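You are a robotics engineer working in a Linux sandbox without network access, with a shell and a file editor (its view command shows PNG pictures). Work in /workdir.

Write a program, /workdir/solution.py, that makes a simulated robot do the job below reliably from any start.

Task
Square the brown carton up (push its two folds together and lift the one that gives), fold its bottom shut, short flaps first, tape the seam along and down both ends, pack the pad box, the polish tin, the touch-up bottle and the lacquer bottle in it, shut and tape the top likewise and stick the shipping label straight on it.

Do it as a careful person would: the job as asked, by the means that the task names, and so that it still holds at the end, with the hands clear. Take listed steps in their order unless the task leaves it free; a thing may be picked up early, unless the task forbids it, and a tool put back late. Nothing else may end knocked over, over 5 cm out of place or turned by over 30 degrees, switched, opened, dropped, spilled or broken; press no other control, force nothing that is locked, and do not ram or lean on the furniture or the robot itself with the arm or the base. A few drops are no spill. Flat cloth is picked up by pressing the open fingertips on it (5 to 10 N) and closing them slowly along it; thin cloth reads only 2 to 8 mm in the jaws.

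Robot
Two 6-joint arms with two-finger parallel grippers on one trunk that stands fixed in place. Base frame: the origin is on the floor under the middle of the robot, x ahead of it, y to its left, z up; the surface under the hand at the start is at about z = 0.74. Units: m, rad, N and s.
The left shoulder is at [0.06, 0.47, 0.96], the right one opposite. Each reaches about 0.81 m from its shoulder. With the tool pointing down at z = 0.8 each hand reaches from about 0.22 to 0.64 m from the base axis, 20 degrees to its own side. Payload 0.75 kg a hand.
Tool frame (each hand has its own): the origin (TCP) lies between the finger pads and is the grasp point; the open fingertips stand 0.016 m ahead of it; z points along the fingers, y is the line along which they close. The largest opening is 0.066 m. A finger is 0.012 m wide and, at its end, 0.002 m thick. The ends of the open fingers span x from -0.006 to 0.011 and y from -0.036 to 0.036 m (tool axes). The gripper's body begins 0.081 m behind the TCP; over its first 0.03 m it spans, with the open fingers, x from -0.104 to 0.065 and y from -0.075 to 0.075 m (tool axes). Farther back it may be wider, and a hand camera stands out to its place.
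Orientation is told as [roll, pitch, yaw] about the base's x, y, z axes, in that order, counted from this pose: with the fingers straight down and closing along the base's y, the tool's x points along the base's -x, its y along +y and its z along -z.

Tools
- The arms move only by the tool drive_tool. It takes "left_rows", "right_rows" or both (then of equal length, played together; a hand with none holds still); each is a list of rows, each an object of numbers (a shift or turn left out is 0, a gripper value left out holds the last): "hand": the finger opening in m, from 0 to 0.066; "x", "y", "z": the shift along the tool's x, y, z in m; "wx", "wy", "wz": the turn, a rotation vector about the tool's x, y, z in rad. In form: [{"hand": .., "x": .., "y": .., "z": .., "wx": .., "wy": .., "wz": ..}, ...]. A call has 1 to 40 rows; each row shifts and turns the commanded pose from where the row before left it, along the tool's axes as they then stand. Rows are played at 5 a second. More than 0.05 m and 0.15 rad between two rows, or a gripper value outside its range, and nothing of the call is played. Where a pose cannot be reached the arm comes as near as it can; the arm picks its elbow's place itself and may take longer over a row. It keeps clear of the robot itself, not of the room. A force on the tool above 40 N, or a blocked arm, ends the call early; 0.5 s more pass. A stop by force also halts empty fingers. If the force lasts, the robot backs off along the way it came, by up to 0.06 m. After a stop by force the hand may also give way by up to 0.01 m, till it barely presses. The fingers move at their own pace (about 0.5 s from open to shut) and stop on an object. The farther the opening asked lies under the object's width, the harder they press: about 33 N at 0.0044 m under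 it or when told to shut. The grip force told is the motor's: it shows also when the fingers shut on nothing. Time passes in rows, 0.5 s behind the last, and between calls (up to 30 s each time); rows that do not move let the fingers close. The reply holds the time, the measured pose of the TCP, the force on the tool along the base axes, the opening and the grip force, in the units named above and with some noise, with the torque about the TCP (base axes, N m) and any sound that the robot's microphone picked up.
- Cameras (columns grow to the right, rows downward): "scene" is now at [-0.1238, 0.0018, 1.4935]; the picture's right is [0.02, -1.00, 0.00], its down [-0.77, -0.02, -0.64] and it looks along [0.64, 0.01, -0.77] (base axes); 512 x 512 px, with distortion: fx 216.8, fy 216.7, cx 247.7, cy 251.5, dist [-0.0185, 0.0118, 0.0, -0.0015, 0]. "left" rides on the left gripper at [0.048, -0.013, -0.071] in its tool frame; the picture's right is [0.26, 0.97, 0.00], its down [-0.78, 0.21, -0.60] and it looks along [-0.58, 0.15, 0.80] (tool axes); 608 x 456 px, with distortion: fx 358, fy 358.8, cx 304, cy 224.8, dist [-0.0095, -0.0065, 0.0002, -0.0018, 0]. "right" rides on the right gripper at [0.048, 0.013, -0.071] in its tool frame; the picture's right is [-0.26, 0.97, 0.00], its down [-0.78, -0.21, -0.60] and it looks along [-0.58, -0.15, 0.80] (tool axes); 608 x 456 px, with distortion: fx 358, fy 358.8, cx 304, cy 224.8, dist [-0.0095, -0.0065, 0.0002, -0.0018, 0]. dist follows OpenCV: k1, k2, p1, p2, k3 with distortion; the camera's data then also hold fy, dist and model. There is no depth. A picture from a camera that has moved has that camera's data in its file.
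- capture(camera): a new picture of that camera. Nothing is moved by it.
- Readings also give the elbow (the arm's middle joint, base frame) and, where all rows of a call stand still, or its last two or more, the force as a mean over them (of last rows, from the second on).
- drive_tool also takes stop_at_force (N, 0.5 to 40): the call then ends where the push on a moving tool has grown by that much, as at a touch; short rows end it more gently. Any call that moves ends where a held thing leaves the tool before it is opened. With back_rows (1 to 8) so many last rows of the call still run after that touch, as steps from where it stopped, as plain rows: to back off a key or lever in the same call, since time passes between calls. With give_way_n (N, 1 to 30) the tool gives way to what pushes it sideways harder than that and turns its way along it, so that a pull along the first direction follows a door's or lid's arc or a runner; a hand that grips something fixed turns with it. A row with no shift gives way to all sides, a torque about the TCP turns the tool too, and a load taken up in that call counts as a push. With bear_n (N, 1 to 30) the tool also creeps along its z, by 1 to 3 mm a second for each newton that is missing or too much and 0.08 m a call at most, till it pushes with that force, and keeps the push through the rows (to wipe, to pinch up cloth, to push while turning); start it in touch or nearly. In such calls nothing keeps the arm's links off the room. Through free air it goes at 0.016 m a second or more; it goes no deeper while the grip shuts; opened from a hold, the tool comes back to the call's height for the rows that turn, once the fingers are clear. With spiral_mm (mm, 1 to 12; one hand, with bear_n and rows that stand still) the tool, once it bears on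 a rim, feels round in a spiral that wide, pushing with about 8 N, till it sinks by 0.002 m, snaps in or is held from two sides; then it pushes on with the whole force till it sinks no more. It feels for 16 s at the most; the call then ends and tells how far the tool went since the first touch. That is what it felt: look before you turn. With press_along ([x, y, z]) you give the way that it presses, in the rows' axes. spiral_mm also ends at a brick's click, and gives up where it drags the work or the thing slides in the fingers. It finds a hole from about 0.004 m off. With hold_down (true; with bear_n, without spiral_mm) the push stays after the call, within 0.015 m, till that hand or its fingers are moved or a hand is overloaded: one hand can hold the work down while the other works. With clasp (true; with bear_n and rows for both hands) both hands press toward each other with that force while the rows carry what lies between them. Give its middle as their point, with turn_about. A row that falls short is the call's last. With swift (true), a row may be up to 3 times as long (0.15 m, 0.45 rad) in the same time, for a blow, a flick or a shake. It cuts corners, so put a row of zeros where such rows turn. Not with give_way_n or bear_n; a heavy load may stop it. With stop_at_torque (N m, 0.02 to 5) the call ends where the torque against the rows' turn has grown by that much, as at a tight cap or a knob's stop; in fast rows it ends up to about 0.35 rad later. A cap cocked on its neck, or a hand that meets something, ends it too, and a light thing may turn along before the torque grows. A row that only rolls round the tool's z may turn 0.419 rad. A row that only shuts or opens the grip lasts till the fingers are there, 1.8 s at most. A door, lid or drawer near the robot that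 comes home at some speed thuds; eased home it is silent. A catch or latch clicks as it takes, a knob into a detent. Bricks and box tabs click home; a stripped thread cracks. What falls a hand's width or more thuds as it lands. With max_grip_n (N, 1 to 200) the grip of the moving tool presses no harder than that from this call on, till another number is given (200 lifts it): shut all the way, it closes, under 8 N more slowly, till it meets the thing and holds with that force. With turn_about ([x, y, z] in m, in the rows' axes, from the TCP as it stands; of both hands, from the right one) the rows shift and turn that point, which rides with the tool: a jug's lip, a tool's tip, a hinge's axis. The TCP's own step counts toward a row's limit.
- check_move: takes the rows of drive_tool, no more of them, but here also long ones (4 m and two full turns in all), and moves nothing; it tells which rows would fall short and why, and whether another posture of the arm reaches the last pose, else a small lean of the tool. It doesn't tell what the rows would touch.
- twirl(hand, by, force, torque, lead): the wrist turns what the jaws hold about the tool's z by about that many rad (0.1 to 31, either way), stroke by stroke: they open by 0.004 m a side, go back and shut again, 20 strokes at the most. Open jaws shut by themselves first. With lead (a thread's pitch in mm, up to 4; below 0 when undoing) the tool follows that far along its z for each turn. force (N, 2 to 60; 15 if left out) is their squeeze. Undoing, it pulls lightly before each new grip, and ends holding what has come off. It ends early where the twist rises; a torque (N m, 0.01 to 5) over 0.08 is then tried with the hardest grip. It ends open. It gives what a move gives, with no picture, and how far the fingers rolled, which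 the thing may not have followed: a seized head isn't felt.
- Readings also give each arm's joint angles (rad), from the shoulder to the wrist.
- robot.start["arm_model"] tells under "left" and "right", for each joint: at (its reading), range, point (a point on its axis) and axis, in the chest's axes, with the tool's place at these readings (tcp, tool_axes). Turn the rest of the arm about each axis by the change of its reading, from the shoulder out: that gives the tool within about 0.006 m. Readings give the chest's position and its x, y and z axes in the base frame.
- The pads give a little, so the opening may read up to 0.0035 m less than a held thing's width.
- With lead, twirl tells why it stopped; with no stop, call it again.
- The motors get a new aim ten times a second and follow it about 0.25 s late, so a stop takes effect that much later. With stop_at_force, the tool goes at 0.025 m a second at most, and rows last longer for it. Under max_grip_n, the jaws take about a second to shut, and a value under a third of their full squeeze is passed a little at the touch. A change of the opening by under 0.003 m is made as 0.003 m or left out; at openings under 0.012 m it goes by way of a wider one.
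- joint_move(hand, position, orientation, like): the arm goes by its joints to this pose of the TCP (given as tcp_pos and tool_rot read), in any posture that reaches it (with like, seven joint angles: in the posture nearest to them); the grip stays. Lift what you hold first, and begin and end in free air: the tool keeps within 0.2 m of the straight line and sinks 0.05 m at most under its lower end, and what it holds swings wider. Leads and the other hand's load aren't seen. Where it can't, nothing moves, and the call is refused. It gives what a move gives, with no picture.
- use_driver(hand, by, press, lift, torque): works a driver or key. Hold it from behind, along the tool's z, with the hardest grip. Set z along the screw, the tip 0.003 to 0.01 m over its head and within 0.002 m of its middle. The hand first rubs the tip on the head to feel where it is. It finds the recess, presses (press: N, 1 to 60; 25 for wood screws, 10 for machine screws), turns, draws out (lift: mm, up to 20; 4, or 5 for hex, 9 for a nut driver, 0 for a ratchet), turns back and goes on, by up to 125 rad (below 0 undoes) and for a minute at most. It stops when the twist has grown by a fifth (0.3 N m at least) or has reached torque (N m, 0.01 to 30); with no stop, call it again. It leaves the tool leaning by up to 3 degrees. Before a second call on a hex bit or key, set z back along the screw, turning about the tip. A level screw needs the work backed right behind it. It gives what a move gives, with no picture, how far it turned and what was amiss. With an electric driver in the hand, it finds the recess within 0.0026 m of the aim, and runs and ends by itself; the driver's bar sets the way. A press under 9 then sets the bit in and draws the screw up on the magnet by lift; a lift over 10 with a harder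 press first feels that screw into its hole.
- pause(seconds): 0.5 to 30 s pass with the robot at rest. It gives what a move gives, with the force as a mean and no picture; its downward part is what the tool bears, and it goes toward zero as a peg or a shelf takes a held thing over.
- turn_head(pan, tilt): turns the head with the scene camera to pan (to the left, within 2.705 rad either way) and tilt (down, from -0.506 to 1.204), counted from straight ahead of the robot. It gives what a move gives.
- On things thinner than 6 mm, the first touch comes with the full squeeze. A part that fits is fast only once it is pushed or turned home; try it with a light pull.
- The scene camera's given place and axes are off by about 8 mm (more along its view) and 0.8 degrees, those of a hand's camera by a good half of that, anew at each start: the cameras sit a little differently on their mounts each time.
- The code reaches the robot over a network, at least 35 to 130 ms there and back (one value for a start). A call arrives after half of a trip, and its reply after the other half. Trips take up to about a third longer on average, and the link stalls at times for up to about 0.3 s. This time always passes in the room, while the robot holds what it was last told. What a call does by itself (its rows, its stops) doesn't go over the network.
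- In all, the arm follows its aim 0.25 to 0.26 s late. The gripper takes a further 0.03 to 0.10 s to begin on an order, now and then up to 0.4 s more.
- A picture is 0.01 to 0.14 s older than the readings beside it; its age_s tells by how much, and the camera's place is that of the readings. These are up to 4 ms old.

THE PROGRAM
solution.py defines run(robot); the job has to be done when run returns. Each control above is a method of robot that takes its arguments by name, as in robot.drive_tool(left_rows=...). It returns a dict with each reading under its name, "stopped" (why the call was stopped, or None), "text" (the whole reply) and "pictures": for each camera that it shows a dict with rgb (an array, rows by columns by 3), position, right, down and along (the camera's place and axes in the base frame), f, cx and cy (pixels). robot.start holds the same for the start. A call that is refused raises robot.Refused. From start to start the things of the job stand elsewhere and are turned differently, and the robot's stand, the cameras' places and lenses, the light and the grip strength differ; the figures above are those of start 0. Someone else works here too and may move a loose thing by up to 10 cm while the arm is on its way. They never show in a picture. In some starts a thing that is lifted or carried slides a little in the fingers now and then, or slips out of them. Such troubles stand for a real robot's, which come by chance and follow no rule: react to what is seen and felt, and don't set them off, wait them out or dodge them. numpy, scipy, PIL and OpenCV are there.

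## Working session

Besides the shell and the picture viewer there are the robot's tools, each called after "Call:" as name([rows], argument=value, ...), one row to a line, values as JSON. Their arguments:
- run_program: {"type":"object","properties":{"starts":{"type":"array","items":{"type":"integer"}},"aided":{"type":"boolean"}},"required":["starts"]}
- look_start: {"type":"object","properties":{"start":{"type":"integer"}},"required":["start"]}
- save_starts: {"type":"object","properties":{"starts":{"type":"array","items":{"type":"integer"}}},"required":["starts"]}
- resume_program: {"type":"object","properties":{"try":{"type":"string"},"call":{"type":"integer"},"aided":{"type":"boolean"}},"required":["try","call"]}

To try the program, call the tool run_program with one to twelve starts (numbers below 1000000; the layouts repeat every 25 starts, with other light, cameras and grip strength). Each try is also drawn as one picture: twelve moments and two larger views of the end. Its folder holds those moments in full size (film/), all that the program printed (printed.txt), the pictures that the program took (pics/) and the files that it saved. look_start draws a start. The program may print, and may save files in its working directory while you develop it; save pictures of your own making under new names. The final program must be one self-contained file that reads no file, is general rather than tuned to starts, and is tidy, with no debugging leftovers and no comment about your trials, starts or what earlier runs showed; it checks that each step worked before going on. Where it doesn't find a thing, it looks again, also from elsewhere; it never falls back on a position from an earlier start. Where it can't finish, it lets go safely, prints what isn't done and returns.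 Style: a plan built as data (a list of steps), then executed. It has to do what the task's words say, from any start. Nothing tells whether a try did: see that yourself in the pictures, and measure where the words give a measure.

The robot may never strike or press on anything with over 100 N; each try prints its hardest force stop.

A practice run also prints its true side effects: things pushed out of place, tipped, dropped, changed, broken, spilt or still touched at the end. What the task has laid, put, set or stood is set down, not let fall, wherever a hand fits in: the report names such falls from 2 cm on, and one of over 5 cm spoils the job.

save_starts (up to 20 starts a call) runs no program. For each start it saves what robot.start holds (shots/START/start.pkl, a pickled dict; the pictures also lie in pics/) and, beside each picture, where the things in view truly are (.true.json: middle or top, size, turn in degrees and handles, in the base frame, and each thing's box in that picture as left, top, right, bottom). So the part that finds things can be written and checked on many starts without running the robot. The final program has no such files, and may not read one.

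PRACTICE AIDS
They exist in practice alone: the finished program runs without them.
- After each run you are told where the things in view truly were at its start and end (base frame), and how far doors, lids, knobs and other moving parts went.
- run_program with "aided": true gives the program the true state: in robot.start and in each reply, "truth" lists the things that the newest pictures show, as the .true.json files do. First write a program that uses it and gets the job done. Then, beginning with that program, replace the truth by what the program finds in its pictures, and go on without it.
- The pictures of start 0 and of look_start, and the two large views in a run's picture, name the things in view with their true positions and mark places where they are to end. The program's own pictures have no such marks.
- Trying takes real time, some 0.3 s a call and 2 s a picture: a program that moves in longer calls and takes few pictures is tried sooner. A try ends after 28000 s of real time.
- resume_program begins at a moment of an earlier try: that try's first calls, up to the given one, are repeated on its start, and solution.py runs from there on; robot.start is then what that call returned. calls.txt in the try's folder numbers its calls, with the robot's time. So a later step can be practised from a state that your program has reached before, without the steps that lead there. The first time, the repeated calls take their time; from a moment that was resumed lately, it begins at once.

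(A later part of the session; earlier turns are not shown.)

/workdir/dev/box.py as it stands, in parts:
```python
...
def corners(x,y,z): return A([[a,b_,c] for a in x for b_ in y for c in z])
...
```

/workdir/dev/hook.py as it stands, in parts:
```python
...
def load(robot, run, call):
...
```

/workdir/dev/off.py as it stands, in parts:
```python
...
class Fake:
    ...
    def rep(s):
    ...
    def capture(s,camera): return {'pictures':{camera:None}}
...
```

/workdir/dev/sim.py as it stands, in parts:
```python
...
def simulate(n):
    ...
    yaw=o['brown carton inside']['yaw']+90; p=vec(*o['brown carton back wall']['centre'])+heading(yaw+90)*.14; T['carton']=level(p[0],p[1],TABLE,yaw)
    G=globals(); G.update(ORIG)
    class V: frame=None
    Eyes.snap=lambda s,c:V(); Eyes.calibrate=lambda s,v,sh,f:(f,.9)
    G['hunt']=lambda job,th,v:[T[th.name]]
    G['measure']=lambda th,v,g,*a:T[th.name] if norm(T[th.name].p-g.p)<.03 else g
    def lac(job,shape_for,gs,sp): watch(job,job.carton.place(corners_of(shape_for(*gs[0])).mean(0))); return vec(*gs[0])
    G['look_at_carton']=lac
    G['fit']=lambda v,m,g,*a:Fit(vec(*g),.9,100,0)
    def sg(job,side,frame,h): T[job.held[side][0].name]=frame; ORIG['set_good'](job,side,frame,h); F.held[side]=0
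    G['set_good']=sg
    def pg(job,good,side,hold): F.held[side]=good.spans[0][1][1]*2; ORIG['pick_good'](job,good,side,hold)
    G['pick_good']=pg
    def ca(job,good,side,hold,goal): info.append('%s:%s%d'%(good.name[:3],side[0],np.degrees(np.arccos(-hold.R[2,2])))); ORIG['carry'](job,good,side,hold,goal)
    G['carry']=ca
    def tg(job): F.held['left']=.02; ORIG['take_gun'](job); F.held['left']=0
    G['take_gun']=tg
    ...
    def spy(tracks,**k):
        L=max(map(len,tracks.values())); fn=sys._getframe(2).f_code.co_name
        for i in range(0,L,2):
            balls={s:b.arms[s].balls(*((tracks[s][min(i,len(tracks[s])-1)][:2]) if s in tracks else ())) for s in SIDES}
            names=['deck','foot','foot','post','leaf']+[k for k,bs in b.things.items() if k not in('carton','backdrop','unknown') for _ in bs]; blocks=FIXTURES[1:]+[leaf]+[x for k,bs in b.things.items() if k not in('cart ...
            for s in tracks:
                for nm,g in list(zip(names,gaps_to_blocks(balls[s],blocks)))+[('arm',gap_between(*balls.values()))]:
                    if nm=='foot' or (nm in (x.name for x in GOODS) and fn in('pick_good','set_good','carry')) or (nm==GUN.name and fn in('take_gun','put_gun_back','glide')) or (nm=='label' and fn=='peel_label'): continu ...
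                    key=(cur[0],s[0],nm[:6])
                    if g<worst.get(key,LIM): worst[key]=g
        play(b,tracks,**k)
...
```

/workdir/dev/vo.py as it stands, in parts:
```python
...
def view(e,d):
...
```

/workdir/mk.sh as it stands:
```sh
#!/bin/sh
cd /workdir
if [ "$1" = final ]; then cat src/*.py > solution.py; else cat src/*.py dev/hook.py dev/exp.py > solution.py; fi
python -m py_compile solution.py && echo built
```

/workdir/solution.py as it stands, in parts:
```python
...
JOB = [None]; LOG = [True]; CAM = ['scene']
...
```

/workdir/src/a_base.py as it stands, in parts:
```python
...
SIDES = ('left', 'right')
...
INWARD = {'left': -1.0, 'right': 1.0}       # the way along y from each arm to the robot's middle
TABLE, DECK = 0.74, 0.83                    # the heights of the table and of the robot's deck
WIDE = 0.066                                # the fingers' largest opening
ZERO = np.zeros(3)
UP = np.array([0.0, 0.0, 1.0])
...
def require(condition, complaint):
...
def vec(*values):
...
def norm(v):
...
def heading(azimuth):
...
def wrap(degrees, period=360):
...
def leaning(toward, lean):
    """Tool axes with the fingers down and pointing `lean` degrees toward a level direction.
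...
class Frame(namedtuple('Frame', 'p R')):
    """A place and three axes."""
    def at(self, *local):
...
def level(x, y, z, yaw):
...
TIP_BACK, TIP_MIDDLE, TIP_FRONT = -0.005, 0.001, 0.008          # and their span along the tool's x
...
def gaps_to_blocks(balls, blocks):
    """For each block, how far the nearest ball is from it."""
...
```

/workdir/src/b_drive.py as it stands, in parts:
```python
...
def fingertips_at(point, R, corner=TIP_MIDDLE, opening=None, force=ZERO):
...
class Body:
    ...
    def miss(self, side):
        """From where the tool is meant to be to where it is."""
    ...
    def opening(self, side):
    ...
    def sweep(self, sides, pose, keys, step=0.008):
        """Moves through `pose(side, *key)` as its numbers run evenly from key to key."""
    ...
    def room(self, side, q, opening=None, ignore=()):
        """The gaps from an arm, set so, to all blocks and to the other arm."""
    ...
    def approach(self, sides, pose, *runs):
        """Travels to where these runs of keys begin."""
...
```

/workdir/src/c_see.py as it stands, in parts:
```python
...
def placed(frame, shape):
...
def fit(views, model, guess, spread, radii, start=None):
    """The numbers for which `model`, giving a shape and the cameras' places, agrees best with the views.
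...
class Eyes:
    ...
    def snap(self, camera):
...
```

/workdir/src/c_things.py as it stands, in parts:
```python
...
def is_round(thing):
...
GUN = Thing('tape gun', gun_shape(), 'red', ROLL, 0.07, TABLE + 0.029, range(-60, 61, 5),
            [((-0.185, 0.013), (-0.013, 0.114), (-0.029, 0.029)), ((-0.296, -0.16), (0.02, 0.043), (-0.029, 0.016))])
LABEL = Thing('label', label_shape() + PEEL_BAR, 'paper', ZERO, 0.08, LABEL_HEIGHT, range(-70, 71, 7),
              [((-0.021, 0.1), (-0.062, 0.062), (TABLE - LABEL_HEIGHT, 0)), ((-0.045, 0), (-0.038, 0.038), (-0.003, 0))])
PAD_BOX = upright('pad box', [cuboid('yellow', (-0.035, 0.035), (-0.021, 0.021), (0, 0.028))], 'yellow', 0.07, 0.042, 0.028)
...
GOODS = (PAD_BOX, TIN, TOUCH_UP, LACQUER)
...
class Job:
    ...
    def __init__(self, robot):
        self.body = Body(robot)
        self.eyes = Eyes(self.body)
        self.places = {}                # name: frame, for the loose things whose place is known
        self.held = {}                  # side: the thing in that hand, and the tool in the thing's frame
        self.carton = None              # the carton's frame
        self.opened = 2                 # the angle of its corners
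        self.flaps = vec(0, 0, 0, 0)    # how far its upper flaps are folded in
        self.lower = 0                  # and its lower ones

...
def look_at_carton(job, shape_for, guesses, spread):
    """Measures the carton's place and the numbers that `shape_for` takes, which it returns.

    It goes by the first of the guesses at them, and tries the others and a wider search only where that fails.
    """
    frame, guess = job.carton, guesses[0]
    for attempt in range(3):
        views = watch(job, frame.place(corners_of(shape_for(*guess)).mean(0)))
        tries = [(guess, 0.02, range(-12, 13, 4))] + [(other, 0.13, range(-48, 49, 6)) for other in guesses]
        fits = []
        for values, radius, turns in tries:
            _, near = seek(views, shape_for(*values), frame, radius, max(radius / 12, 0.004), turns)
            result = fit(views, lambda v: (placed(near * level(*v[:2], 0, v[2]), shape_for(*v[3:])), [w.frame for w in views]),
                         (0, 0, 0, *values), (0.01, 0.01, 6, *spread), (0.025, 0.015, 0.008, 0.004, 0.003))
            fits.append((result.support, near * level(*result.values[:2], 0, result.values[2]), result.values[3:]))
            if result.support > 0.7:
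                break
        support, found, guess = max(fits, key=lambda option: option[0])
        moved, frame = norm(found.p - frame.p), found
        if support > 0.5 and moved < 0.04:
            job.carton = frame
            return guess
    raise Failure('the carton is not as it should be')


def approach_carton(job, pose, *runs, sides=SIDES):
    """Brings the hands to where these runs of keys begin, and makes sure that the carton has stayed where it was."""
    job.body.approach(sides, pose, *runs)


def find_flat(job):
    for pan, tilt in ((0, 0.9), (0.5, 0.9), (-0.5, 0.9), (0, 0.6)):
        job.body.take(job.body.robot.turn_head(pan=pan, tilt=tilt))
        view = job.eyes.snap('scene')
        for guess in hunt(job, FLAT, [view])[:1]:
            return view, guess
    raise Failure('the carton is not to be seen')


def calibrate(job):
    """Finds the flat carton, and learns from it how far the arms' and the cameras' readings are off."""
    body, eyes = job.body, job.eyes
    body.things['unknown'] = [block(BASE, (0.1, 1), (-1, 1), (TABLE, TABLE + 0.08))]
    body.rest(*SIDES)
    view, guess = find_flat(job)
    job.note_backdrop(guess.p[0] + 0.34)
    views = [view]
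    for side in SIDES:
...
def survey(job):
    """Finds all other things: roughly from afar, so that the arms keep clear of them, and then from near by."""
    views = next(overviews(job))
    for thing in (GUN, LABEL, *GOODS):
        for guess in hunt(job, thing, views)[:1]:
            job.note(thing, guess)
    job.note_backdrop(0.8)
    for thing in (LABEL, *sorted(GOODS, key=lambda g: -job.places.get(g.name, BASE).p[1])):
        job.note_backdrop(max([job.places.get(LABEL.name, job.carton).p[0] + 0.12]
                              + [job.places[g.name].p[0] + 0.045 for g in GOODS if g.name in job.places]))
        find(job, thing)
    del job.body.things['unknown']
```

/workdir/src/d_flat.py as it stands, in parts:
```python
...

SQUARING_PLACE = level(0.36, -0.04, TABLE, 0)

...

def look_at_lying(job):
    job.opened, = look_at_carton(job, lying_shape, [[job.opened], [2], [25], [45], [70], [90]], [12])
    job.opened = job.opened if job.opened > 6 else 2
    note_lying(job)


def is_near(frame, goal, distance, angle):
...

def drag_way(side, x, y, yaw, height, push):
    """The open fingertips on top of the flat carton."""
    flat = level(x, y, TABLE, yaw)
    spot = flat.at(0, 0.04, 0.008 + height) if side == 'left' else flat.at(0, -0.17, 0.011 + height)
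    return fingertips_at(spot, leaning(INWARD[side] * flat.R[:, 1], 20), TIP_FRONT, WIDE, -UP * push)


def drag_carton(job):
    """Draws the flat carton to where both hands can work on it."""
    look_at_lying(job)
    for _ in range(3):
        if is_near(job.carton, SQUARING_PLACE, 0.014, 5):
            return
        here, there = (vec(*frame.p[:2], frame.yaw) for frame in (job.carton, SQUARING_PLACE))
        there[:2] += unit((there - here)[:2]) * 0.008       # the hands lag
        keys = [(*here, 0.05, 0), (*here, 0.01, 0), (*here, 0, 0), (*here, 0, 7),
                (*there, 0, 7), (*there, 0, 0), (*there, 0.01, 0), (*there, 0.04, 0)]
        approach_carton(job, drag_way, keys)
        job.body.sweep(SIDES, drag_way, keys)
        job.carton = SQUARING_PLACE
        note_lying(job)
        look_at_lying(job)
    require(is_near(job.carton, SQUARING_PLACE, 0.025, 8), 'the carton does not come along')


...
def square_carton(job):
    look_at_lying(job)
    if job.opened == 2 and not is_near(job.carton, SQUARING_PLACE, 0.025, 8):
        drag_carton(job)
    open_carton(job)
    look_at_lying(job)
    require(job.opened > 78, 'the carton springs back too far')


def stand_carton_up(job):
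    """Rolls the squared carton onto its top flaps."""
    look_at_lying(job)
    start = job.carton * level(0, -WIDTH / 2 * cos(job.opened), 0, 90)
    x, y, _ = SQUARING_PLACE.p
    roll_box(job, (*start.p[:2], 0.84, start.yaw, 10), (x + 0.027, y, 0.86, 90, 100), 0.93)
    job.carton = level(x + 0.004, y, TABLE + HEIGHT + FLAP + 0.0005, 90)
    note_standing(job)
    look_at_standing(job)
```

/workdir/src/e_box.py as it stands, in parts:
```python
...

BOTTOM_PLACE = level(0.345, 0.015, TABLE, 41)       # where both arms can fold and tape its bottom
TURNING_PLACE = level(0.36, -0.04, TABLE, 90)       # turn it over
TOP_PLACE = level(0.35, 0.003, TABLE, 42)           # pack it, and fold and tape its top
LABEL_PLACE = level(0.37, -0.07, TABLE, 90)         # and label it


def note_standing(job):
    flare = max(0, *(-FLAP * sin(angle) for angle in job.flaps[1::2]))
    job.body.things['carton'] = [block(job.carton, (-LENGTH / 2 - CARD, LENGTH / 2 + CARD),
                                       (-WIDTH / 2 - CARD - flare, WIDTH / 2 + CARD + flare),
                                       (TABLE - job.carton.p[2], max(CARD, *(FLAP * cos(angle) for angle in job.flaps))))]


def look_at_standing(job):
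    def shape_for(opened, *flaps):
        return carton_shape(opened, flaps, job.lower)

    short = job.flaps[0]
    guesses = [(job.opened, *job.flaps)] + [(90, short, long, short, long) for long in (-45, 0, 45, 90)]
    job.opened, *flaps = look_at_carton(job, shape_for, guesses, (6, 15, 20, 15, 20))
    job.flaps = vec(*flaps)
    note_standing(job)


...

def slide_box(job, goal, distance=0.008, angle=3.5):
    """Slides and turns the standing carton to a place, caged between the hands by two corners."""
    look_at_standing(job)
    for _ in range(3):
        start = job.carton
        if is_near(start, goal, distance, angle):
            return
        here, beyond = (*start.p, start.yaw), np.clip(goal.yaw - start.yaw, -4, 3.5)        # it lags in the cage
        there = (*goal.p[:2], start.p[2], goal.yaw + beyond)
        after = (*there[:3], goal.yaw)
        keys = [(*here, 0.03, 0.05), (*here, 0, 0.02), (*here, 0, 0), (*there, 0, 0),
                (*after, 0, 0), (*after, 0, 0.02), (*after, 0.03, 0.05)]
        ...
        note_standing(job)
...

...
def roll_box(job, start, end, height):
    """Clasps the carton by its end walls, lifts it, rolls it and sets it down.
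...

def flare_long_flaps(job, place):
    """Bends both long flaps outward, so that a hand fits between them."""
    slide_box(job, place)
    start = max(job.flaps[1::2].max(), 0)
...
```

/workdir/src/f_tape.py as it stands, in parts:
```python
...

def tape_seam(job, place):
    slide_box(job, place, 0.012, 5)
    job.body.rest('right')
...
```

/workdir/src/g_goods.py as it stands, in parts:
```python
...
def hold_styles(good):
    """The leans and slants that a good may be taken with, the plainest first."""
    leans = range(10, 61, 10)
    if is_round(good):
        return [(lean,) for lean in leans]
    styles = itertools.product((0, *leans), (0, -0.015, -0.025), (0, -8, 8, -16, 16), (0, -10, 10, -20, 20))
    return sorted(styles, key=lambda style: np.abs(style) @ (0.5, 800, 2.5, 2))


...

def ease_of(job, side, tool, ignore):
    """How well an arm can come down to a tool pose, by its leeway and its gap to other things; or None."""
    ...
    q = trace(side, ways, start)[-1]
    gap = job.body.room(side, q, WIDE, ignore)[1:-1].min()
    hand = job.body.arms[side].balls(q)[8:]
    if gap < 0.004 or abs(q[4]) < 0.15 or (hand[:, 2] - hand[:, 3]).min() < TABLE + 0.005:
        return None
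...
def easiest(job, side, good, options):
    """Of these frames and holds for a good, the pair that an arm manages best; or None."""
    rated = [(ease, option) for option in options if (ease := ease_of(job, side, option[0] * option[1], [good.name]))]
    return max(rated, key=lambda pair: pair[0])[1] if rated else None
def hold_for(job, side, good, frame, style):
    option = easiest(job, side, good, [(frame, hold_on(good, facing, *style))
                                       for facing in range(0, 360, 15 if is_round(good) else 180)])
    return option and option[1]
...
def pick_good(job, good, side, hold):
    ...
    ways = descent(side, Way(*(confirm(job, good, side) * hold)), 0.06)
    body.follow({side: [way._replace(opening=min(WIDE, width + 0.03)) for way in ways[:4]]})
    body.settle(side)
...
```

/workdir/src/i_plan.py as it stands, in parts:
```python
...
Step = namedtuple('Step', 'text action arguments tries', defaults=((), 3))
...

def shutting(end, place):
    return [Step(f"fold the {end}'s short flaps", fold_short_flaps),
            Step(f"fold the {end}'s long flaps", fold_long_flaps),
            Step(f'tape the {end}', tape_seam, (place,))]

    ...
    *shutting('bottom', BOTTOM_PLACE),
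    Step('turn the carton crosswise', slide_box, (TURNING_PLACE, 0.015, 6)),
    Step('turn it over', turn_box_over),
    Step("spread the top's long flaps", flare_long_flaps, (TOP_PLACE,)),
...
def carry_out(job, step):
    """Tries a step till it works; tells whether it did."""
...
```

```bash
cd /workdir && df -h . | tail -1 && ls runs/069_start0 runs/069_start0/pics | head -20 | tr '\n' ' ' && head -c 600 runs/069_start0/calls.txt && python - <<'E'
import re
def sub(f,a,b,n=1):
    s=open('src/'+f).read(); assert s.count(a)>=1,(f,a); open('src/'+f,'w').write(s.replace(a,b) if n==0 else s.replace(a,b,n))
# sites
sub('c_things.py',"[((-0.021, 0.1), (-0.062, 0.062), (TABLE","[((-0.02, 0.101), (-0.06, 0.06), (TABLE")
sub('c_things.py',"""        self.opened = 2  ""","""        self.shape = None               # its shape as last seen
        self.opened = 2  """)
sub('c_things.py',"""            job.carton = frame
            return guess""","""            job.carton, job.shape = frame, shape_for(*guess)
            return guess""")
sub('c_things.py',"""    job.body.approach(sides, pose, *runs)

""","""    job.body.approach(sides, pose, *runs)
    views = [job.eyes.snap(camera) for camera in ('scene', *sides) if camera not in job.held]
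    result = fit(views, lambda v: (placed(job.carton * level(*v[:2], 0, v[2]), job.shape), [view.frame for view in views]),
                 ZERO, (0.01, 0.01, 5), (0.015, 0.008, 0.004))
    require(result.support > 0.35 and norm(result.values * (1, 1, 0.002)) < 0.012, 'the carton has been moved')


# A place for the carton. It gives way to the right, by up to `give`, till the ball `elbow_room` in its frame is free.
Site = namedtuple('Site', 'frame elbow_room give')


def place_at(job, site):
    others = job.body.things.get(GUN.name, []) + job.body.things[LABEL.name]
    for shift in np.arange(0, site.give, 0.005):
        frame = Frame(site.frame.p - (0, shift, 0), site.frame.R)
        if gaps_to_blocks(np.r_[frame.at(*site.elbow_room[:3]), site.elbow_room[3]][None], others).min() > 0:
            break
    return frame

""")
sub('c_things.py',"for thing in (LABEL, *sorted(GOODS,","for thing in (LABEL, GUN, *sorted(GOODS,")
sub('d_flat.py',"SQUARING_PLACE = level(0.36, -0.04, TABLE, 0)","SQUARING_SITE = Site(level(0.36, -0.04, TABLE, 0), (0.05, 0.24, 0.03, 0.06), 0.06)")
sub('d_flat.py','''    look_at_lying(job)
    for _ in range(3):''','''    goal = place_at(job, SQUARING_SITE)
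    look_at_lying(job)
    for _ in range(3):''')
sub('d_flat.py',"is_near(job.carton, SQUARING_PLACE, 0.014, 5)","is_near(job.carton, goal, 0.014, 5)")
sub('d_flat.py',"in (job.carton, SQUARING_PLACE))","in (job.carton, goal))")
sub('d_flat.py',"job.carton = SQUARING_PLACE","job.carton = goal")
sub('d_flat.py',"require(is_near(job.carton, SQUARING_PLACE, 0.025, 8)","require(is_near(job.carton, goal, 0.025, 8)")
sub('d_flat.py',"not is_near(job.carton, SQUARING_PLACE, 0.025, 8)","not is_near(job.carton, place_at(job, SQUARING_SITE), 0.025, 8)")
sub('d_flat.py',"x, y, _ = SQUARING_PLACE.p","x, y, _ = place_at(job, SQUARING_SITE).p")
s=open('src/e_box.py').read(); a=s.index('BOTTOM_PLACE ='); b=s.index('\n\ndef note_standing')
open('src/e_box.py','w').write(s[:a]+'''BOTTOM_SITE = Site(level(0.345, 0.015, TABLE, 41), (0.15, 0, 0.12, 0.04), 0.015)     # to fold and tape its bottom
TURNING_SITE = Site(level(0.36, -0.04, TABLE, 90), (0.245, -0.05, 0.03, 0.06), 0.06)   # to turn it over
TOP_SITE = Site(level(0.35, 0.003, TABLE, 42), (0.16, 0, 0.075, 0.045), 0.04)         # to pack, fold and tape its top
LABEL_SITE = Site(level(0.37, -0.07, TABLE, 90), (0.14, -0.1, 0.075, 0.1), 0.08)      # to label it
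'''+s[b:])
sub('e_box.py',"def slide_box(job, goal, distance","def slide_box(job, site, distance")
sub('e_box.py','''by two corners."""
''','''by two corners."""
    goal = place_at(job, site)
''')
sub('e_box.py','''    look_at_standing(job)
    x, y, _ = job.carton.p
    roll_box(job, (x, y, 0.843, job.carton.yaw, 180), (*TURNING_PLACE.p[:2], 0.8115, 90, 0), 0.882)
    job.carton = level(*TURNING_PLACE.p[:2],''','''    slide_box(job, TURNING_SITE, 0.015, 6)
    x, y, _ = place_at(job, TURNING_SITE).p
    roll_box(job, (*job.carton.p[:2], 0.843, job.carton.yaw, 180), (x, y, 0.8115, 90, 0), 0.882)
    job.carton = level(x, y,''')
sub('e_box.py',"def flare_long_flaps(job, place)","def flare_long_flaps(job, site)"); sub('e_box.py',"slide_box(job, place)","slide_box(job, site)")
sub('f_tape.py',"def tape_seam(job, place):\n    slide_box(job, place,","def tape_seam(job, site):\n    slide_box(job, site,")
sub('h_label.py',"LABEL_PLACE","LABEL_SITE")
sub('i_plan.py',"    Step('turn the carton crosswise', slide_box, (TURNING_PLACE, 0.015, 6)),\n","")
sub('i_plan.py',"_PLACE","_SITE",0); sub('i_plan.py',"(end, place)","(end, site)"); sub('i_plan.py',"(place,)","(site,)")
# holds
sub('g_goods.py',"""    leans = range(10, 61, 10)
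    if is_round(good):
        return [(lean,) for lean in leans]
    styles = itertools.product((0, *leans), (0, -0.015, -0.025), (0, -8, 8, -16, 16), (0, -10, 10, -20, 20))
""","""    leans = range(10, 61, 10)
    if is_round(good):
        styles = itertools.product(leans, (0,), (0, -8, 8), (0,))
    else:
        styles = itertools.product((0, *leans), (0, -0.015, -0.025), (0, -8, 8, -16, 16), (0, -10, 10, -20, 20))
""")
sub('g_goods.py',"def ease_of(job, side, tool, ignore):","def opening_for(good):\n    return min(WIDE, np.ptp(good.spans[0][1]) + 0.026)\n\n\ndef ease_of(job, side, good, tool):")
sub('g_goods.py',"job.body.room(side, q, WIDE, ignore)","job.body.room(side, q, opening_for(good), [good.name])")
sub('g_goods.py',"ease_of(job, side, option[0] * option[1], [good.name])","ease_of(job, side, good, option[0] * option[1])")
sub('g_goods.py',"gap < 0.004 or","gap < 0.002 or")
sub('g_goods.py',"for facing in range(0, 360, 15 if is_round(good) else 180)","for facing in range(0, 360, 5 if is_round(good) else 180)")
sub('g_goods.py',"opening=min(WIDE, width + 0.03)","opening=opening_for(good)")
E
sed -i "s/if nm=='foot' or/if nm=='foot' or (nm=='label' and b.arms[s].load.balls.size==4) or/" dev/sim.py
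export OMP_NUM_THREADS=1 OPENBLAS_NUM_THREADS=1; timeout 570 python dev/sim.py 2>&1 | cut -c1-300
```

```text
/dev/vda        252G  2.5G   79G   3% /
runs/069_start0: calls.txt cap000.pkl cap001.pkl cap002.pkl cap003.pkl cap004.pkl cap005.pkl cap006.pkl cap007.pkl cap008.pkl cap009.pkl cap010.pkl cap011.pkl cap012.pkl cap013.pkl cap014.pkl cap015.pkl cap016.pkl cap017.pkl 1 1.1 s turn_head
2 1.9 s joint_move
3 2.6 s joint_move
4 5.6 s drive_tool
5 5.7 s capture
6 9.2 s drive_tool
7 9.2 s capture
8 12.9 s drive_tool
9 13.0 s capture
10 15.2 s drive_tool
11 15.3 s capture
12 21.8 s drive_tool
13 21.9 s capture
14 25.0 s drive_tool
15 25.1 s capture
16 27.1 s drive_tool
17 27.1 s capture
18 30.1 s drive_tool
19 30.2 s capture
20 38.8 s drive_tool
21 40.2 s drive_tool
22 40.2 s capture
23 43.6 s drive_tool
24 43.7 s capture
25 46.0 s drive_tool
26 46.0 s capture
27 49.2 s drive_tool
28 49.3 s capture
29 51.5 s drive_tool
30 51.6 s capture
31 56.6 s drive_tool
32 60 0 t=1259 cpu=10 tou:r9 pol:r9 pad:r19 lac:r39 pinch25/0  | 19stick_labe/l/label=1
 1 t=1258 cpu=11 pol:r9 tou:r9 lac:r9 pad:r50 pinch25/0  | 19stick_labe/l/label=1
 2 t=1246 cpu=11 pol:r9 lac:r9 pad:r19 tou:r29 pinch25/0  | 19stick_labe/l/label=1
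 3 t=1350 cpu=12 pol:r29 tou:l19 tou:r19 pad:l12 pad:r29 lac:l39 lac:r19 pinch25/0  | 19stick_labe/l/label=1
 4 t=1274 cpu=10 pol:r9 lac:r9 tou:r19 pad:l50 pad:r19 pinch25/0  | 19stick_labe/l/label=1
 5 t=1298 cpu=13 lac:r9 pol:r9 pad:r39 tou:l9 tou:r9 pinch25/0  | 19stick_labe/l/label=1
 6 t=1233 cpu=11 pol:r9 tou:r9 lac:r9 pad:r30 pinch25/0  | 19stick_labe/l/label=1
 7 t=1301 cpu=10 pol:r9 tou:r9 pad:r18 lac:l29 lac:r9 pinch25/0  | 3drag_carto/l/deck=-18 19stick_labe/l/label=1
 8 t=1293 cpu=11 pad:r39 tou:r9 pol:r29 lac:l39 lac:r9 pinch25/0  | 19stick_labe/l/label=1
 9 t=1223 cpu=10 pad:r0 lac:r9 pol:r9 tou:r19 pinch25/0  | 10turn_box_o/l/tape g=2 19stick_labe/l/label=1
10 t=1286 cpu=10 pad:r7 tou:r9 lac:r9 pol:l19 pol:r9 pinch25/0  | 2set_goods_/l/label=2 19stick_labe/l/label=1
11 t=1241 cpu=11 tou:r9 lac:r9 pol:r19 pad:r30 pinch25/0  | 10turn_box_o/l/tape g=2 19stick_labe/l/label=1
12 t=1236 cpu=11 pol:r9 lac:r9 tou:r9 pad:r19 pinch25/0  | 19stick_labe/l/label=1
13 t=1287 cpu=11 pad:r0 pol:r9 lac:r19 tou:l9 tou:r19 pinch25/0  | 19stick_labe/l/label=1
14 t=1254 cpu=10 lac:r9 pad:r0 tou:r9 pol:r9 pinch25/0  | 10turn_box_o/l/tape g=2 19stick_labe/l/label=1
15 t=1246 cpu=10 lac:r9 pol:r19 pad:r29 tou:r39 pinch25/0  | 19stick_labe/l/label=1
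16 t=1298 cpu=10 pad:r0 tou:r29 lac:r39 pol:l39 pol:r19 pinch25/0  | 2set_goods_/l/label=3 19stick_labe/l/label=1
17 t=1296 cpu=10 pol:r9 tou:r9 lac:r59 pad:l50 pad:r0 pinch25/0  | 2set_goods_/l/label=3 19stick_labe/l/label=1
18 t=1243 cpu=11 pad:r0 tou:r9 lac:r9 pol:r9 pinch32/-12  | 19stick_labe/l/label=0
19 t=1292 cpu=10 pol:r9 pad:r19 lac:r19 tou:l9 tou:r9 pinch25/0  | 19stick_labe/l/label=1
20 t=1258 cpu=11 pol:r9 lac:r9 pad:r9 tou:r29 pinch25/0  | 19stick_labe/l/label=1
21 t=1254 cpu=11 pad:r0 pol:r9 tou:r9 lac:r50 pinch25/0  | 19stick_labe/l/label=1
22 t=1251 cpu=12 tou:r9 pad:r0 lac:r19 pol:r29 pinch25/0  | 10turn_box_o/l/tape g=2 19stick_labe/l/label=1
23 t=1299 cpu=13 tou:r9 pad:r0 lac:r9 pol:l9 pol:r9 pinch25/0  | 19stick_labe/l/label=1
24 t=1274 cpu=11 pad:r0 tou:r9 lac:r9 pol:l19 pol:r9 pinch25/0  | 19stick_labe/l/label=1
```

```bash
cd /workdir && ls runs/069_start0/pics | head -12 | tr '\n' ' '; ls runs/069_start0/pics | wc -l; ls runs/069_start0 | grep -v cap; python - <<'E'
import pickle,cv2,glob,numpy as np
d=pickle.load(open('runs/069_start0/cap003.pkl','rb')); print(d['n'],d['cam'],d['pic'].keys())
for f in sorted(glob.glob('runs/069_start0/pics/*.png')):
    im=cv2.imread(f)[:,:,::-1]
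    if im.shape==d['pic']['rgb'].shape and np.abs(im.astype(int)-d['pic']['rgb']).mean()<2: print(f,np.abs(im.astype(int)-d['pic']['rgb']).max())
d=pickle.load(open(sorted(glob.glob('runs/068_start1/cap*.pkl'))[-1],'rb'))
for x in d['truth']: print({k:v for k,v in x.items() if k!='box'})
E
```

```text
000_left.json 000_left.png 000_right.json 000_right.png 000_scene.json 000_scene.png 006_scene.json 006_scene.png 008_left.json 008_left.png 011_left.json 011_left.png 82
calls.txt
film
film.png
pics
printed.txt
solution.py
11 left dict_keys(['position', 'right', 'down', 'along', 'f', 'cx', 'cy', 'fy', 'dist', 'model', 'age_s', 'rgb'])
runs/069_start0/pics/013_left.png 0
{'name': 'brown carton', 'centre': [0.406, -0.097, 0.793], 'size': [0.2, 0.101, 0.004], 'yaw': -111.0, 'tilt': 90, 'foot_top_z': [0.742, 0.843]}
{'name': 'shipping label', 'centre': [0.356, -0.084, 0.845], 'size': [0.076, 0.09, 0.0], 'yaw': 159.0, 'tilt': 0, 'foot_top_z': [0.845, 0.845]}
{'name': 'brown carton left top flap', 'centre': [0.362, -0.013, 0.839], 'handles': [[0.354, -0.039, 0.839]], 'moves': 'turns', 'axis': [0.95, -0.31, 0.0], 'pivot': [0.373, 0.021, 0.839], 'now': 90.0, 'shut_open': [90.0, 0.0]}
{'name': 'brown carton left wall', 'centre': [0.373, 0.021, 0.793], 'moves': 'turns', 'axis': [0.0, 0.0, -1.0], 'pivot': [0.306, 0.041, 0.792], 'now': 87.3, 'shut_open': [90.0, 0.0]}
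{'name': 'brown carton back top flap', 'centre': [0.303, -0.065, 0.843], 'handles': [[0.328, -0.074, 0.843]], 'moves': 'turns', 'axis': [0.35, 0.94, 0.0], 'pivot': [0.269, -0.052, 0.843], 'now': 90.3, 'shut_open': [90.0, 0.0]}
{'name': 'brown carton front top flap', 'centre': [0.373, -0.084, 0.843], 'handles': [[0.347, -0.074, 0.843]], 'moves': 'turns', 'axis': [-0.35, -0.94, 0.0], 'pivot': [0.406, -0.097, 0.843], 'now': 90.3, 'shut_open': [90.0, 0.0]}
{'name': 'brown carton back wall', 'centre': [0.269, -0.052, 0.792], 'moves': 'turns', 'axis': [0.0, 0.0, -1.0], 'pivot': [0.236, -0.146, 0.792], 'now': 92.7, 'shut_open': [90.0, 0.0]}
{'name': 'brown carton right top flap', 'centre': [0.313, -0.136, 0.839], 'handles': [[0.321, -0.11, 0.839]], 'moves': 'turns', 'axis': [-0.95, 0.31, 0.0], 'pivot': [0.302, -0.17, 0.839], 'now': 90.0, 'shut_open': [90.0, 0.0]}
{'name': 'brown carton back bottom flap', 'centre': [0.303, -0.065, 0.742], 'handles': [[0.317, -0.105, 0.742]], 'moves': 'turns', 'axis': [-0.35, -0.94, 0.0], 'pivot': [0.27, -0.052, 0.742], 'now': 89.9, 'shut_open': [90.0, 0.0]}
{'name': 'brown carton front bottom flap', 'centre': [0.373, -0.084, 0.742], 'handles': [[0.359, -0.044, 0.742]], 'moves': 'turns', 'axis': [0.35, 0.94, 0.0], 'pivot': [0.406, -0.097, 0.742], 'now': 89.9, 'shut_open': [90.0, 0.0]}
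{'name': 'brown carton right wall', 'centre': [0.302, -0.17, 0.793], 'moves': 'turns', 'axis': [0.0, 0.0, -1.0], 'pivot': [0.369, -0.19, 0.793], 'now': 87.3, 'shut_open': [90.0, 0.0]}
{'name': 'red tape gun', 'centre': [0.4, 0.38, 0.769], 'size': [0.307, 0.125, 0.058], 'yaw': 3.0, 'tilt': 0, 'foot_top_z': [0.74, 0.798], 'handles': [[0.308, 0.359, 0.769]]}
{'name': 'label feeder', 'centre': [0.614, 0.24, 0.777], 'size': [0.12, 0.118, 0.075], 'yaw': -90.0, 'tilt': 0, 'foot_top_z': [0.74, 0.815]}
```

```bash
cd /workdir && cp dev/hook.py dev/hook_old.py && cat > dev/hook.py <<'E'
# ======== dev only
import pickle, glob, time, traceback, sys, io
np.set_printoptions(suppress=True, linewidth=200, precision=3)
LOGF = [None]; JOB = [None]; LASTFIT = [None]; WATCH = []
def log(*a):
    if LOGF[0] is None: LOGF[0] = open('log.txt', 'w')
    print(*a, file=LOGF[0], flush=True)
def short(n): return n.replace('brown carton', 'c').replace(' ', '_')
def caller(k=2, n=2):
    f, o = sys._getframe(k), []
    while f and len(o) < n:
        if f.f_code.co_name not in ('g', 'call', 'play', 'follow', 'take', 'snap', '<listcomp>', '<genexpr>'): o.append(f.f_code.co_name)
        f = f.f_back
    return '<'.join(o)
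class Proxy:
    def __init__(s, robot, n=0):
        s._r = robot; s.start = robot.start; s.Refused = robot.Refused; s.n = n; s.T = {}; s.ncap = 0; s.last = robot.start; s.seen = {}; s.note(robot.start, '')
    def note(s, r, name):
        if not r.get('truth'): return
        s.T = {short(x['name']): x for x in r['truth']}
        for k, x in s.T.items():
            if 'centre' in x and 'yaw' in x:
                o = s.seen.get(k); held = JOB[0] and any(short(t.name) in k for t, _ in JOB[0].held.values())
                if o and not held and not o[2] and (norm(vec(*o[0]['centre']) - x['centre']) > .004 or abs(o[0].get('tilt', 0) - x.get('tilt', 0)) > 8) and (k != 'c' or 'sweep' not in caller(3, 1)):
                    log('   MOVED #%d-%d' % (o[1], s.n), k, o[0]['centre'], o[0]['yaw'], '->', x['centre'], x['yaw'], 'tilt', x.get('tilt'), caller(3, 3))
                s.seen[k] = x, s.n, held
    def __getattr__(s, name):
        if name.startswith('_'): raise AttributeError(name)
        f = getattr(s._r, name)
        def call(**k):
            r = f(**k); s.n += 1; s.note(r, name)
            if name == 'capture':
                c = k['camera']; pickle.dump(dict(cam=c, tag=caller(2, 2), n=s.n, pic=r['pictures'][c], rep={a: v for a, v in s.last.items() if a not in ('pictures', 'text', 'truth')}, truth=r.get('truth')), open('cap%03d.pkl' % s.ncap, 'wb')); s.ncap += 1
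            else:
                s.last = r
                for l in r['text'].split('\n'):
                    if l and not l.startswith(('left_', 'right_', 'time:', 'chest ', 'head pan', 'left joints allow', 'right joints allow', 'stops so far', 'truth')): log('   > #%d' % s.n, l[:200], '|', caller(2, 2))
            return r
        return call
def mm(v): return '(%s)' % ' '.join('%d' % round(x * 1000) for x in v)
def carton_truth():
    t = JOB[0].body.robot.T; o = sorted('%s=%d' % (''.join(w[0] for w in n.replace('back', 'k').split('_')[1:3]), x['now']) for n, x in t.items() if 'now' in x and (abs(x['now']) > 1.5 or 'wall' in n) and 'back_wall' not in n and 'right_wall' not in n)
    if 'c_left_wall' in t and 'c_right_wall' in t and t['c_left_wall']['now'] > 45: o.append('mid' + mm((vec(*t['c_left_wall']['centre']) + t['c_right_wall']['centre']) / 2))
    if 'c' in t: o.append('c%s y%d t%d' % (mm(t['c']['centre']), t['c']['yaw'], t['c']['tilt']))
    return ' '.join(o)
def thing_truth(name):
    x = next((x for k, x in JOB[0].body.robot.T.items() if k.endswith(short(name))), None)
    if not x: return None
    if 'gun' in name: return level(*x['centre'], x['yaw']) * level(.1415, -.0505, 0, 0), x['tilt']
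    return level(*x['centre'][:2], x['foot_top_z'][0], x['yaw'] + 90 * ('label' in name)), x['tilt']
def stamp(): r = JOB[0].body.robot; return '#%d c%d' % (r.n, r.ncap)
def _wrap(name):
    f = getattr(Body, name)
    def g(self, *a, **k):
        try: return f(self, *a, **k)
        finally:
            if JOB[0] is not None:
                for c in WATCH: self.robot.capture(camera=c)
                log('  ', stamp(), caller(2, 1), ','.join('%.3g' % v for v in a[2][-1]) if name == 'sweep' else 'wait', carton_truth(), '| miss', *[mm(self.miss(s)) for s in SIDES], 'op', mm([self.opening(s) for s in SIDES]))
    setattr(Body, name, g)
_wrap('sweep'); _wrap('wait')
_fit = fit
def fit(views, model, guess, *a, **k):
    r = _fit(views, model, guess, *a, **k); who = caller(2, 1)
    LASTFIT[0] = r
    if who != 'measure' and JOB[0]: log('   fit', stamp(), who, 'sup %.2f seen %d' % (r.support, r.seen), r.values[:9])
    return r
_measure = measure
def measure(thing, views, guess, *a, **k):
    r = _measure(thing, views, guess, *a, **k); t = thing_truth(thing.name); f = LASTFIT[0]
    log('   meas', stamp(), caller(2, 2), thing.name, 'sup %.2f seen %d' % (f.support, f.seen), r and '%s y%d' % (mm(r.p), r.yaw), t and ('err %s y%.1f' % (mm(r.p - t[0].p), 0 if is_round(thing) else wrap(r.yaw - t[0].yaw, 180)) if r else 'guess off %s' % mm(guess.p - t[0].p)), t and 'tilt %d' % t[1])
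    return r
_hunt = hunt
def hunt(job, thing, views):
    r = _hunt(job, thing, views); t = thing_truth(thing.name)
    log('   hunt', stamp(), thing.name, *['%s y%d' % (mm(f.p[:2]), f.yaw) for f in r[:3]], '| true', t and '%s y%d' % (mm(t[0].p), t[0].yaw)); return r
_look = look_at_carton
def look_at_carton(job, *a):
    r = None
    try: r = _look(job, *a); return r
    finally: log('   LOOK', stamp(), mm(job.carton.p), 'y%.1f' % job.carton.yaw, None if r is None else np.round(r).astype(int), '| true', carton_truth())
_carry = carry
def carry(job, good, side, hold, goal):
    log('   carry', good.name, side, 'lean %d' % np.degrees(np.arccos(-hold.R[2, 2])), mm(job.places[good.name].p), '->', mm(goal.p)); _carry(job, good, side, hold, goal)
_let_go = let_go
def let_go(job):
    log('   LET GO', stamp(), 't=%d' % job.body.reply['time']); _let_go(job)
_print = print
class P_(pickle.Pickler):
    def persistent_id(s, o):
        if isinstance(o, Thing): return next(k for k, v in globals().items() if v is o)
        if (isinstance(o, type) or callable(o)) and getattr(o, '__name__', None) in globals() and globals()[o.__name__] is o: return o.__name__
class U_(pickle.Unpickler):
    def persistent_load(s, n): return globals()[n]
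def save(job, text):
    r = job.body.robot; job.body.robot = None; rep = job.body.reply; job.body.reply = {k: v for k, v in rep.items() if k != 'pictures'}
    with open('state_%04d_%d.pkl' % (r.n, round(rep['left_tcp_pos'][0] * 1e4) * 100000 + round(abs(rep['right_tcp_pos'][1]) * 1e4)), 'wb') as f: P_(f).dump((job, text))
    job.body.robot = r; job.body.reply = rep
def load(robot, path):
    job, text = U_(open(path, 'rb')).load(); job.body.robot = Proxy(robot, int(path.split('state_')[1][:4])); return job, text
def carry_on(job, steps):
    for step in steps:
        save(job, step.text); log('##', step.text, stamp(), 't=%d' % job.body.reply['time'])
        def action(job, *a):
            try: step.action(job, *a)
            except (Failure, job.body.robot.Refused) as f:
                log('   FAIL', stamp(), f, '@', '>'.join(x.name for x in traceback.extract_tb(sys.exc_info()[2])[1:] if x.name not in ('g', 'require', 'call'))); raise
        if not carry_out(job, step._replace(action=action, tries=min(step.tries, TRIES))):
            print('Not done:', step.text); return False
        if step.text == UNTIL: break
    save(job, 'end'); log('## end', stamp(), 't=%d' % job.body.reply['time']); return True
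def begin(robot):
    if RESUME is None: job, text = Job(Proxy(robot)), PLAN[0].text
    else: job, text = load(robot, glob.glob('/workdir/runs/%03d_start*/state_%04d_*.pkl' % RESUME if len(RESUME) == 2 else '/workdir/runs/%03d_start%d/state_%04d_*.pkl' % RESUME)[0])
    JOB[0] = job; return job, text
def run(robot):
    job, text = begin(robot); texts = [s.text for s in PLAN]
    if carry_on(job, PLAN[texts.index(FROM or text):]): print('done')
RESUME = None; FROM = None; UNTIL = None; TRIES = 9
E
echo "TRIES = 2" > dev/exp.py
python - <<'E'
def sub(f,a,b,n=1):
    s=open('src/'+f).read(); assert s.count(a)>=1,(f,a); open('src/'+f,'w').write(s.replace(a,b) if n==0 else s.replace(a,b,n))
s=open('src/d_flat.py').read(); a=s.index('def drag_way'); b=s.index('def drag_carton')
open('src/d_flat.py','w').write(s[:a]+'''def drag_pose(start):
    """The open fingertips on top of the flat carton; they turn along with it."""
    def pose(side, x, y, yaw, height, push):
        flat = level(x, y, TABLE, yaw)
        spot = flat.at(0.015, 0.04, 0.008 + height) if side == 'left' else flat.at(0, -0.17, 0.011 + height)
        toward = INWARD[side] * heading(90 + yaw - 0.7 * max(start.yaw, 0))
        return fingertips_at(spot, leaning(toward, 20), TIP_FRONT, WIDE, -UP * push)
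    return pose


'''+s[b:])
sub('d_flat.py',"""        approach_carton(job, drag_way, keys)
        job.body.sweep(SIDES, drag_way, keys)""","""        pose = drag_pose(job.carton)
        approach_carton(job, pose, keys)
        job.body.sweep(SIDES, pose, keys)""")
E
sed -i "s/G\['fit'\]=lambda v,m,g,\*a:Fit(vec(\*g),.9,100,0)/G['fit']=lambda v,m,g,*a:Fit(vec(*g),.9,100,0)/" dev/sim.py
export OMP_NUM_THREADS=1 OPENBLAS_NUM_THREADS=1; timeout 570 python dev/sim.py 7 18 2>&1 | cut -c1-300; ./mk.sh
```

```text
 7 t=1302 cpu=10 pol:r9 tou:r9 pad:r18 lac:l29 lac:r9 pinch25/0  | 3drag_carto/l/deck=-5 19stick_labe/l/label=1
18 t=1243 cpu=11 pad:r0 tou:r9 lac:r9 pol:r9 pinch32/-12  | 19stick_labe/l/label=0
built
```

```bash
cd /workdir && sed -i 's/flat.at(0.015, 0.04, 0.008 + height)/flat.at(0.02, 0.025, 0.008 + height)/' src/d_flat.py && export OMP_NUM_THREADS=1 OPENBLAS_NUM_THREADS=1; timeout 570 python dev/sim.py 7 2>&1 | cut -c1-300; ./mk.sh; python -m pyflakes solution.py 2>&1 | head
```

```text
 7 t=1302 cpu=11 pol:r9 tou:r9 pad:r18 lac:l29 lac:r9 pinch25/0  | 19stick_labe/l/label=1
built
python3.13: No module named pyflakes
```

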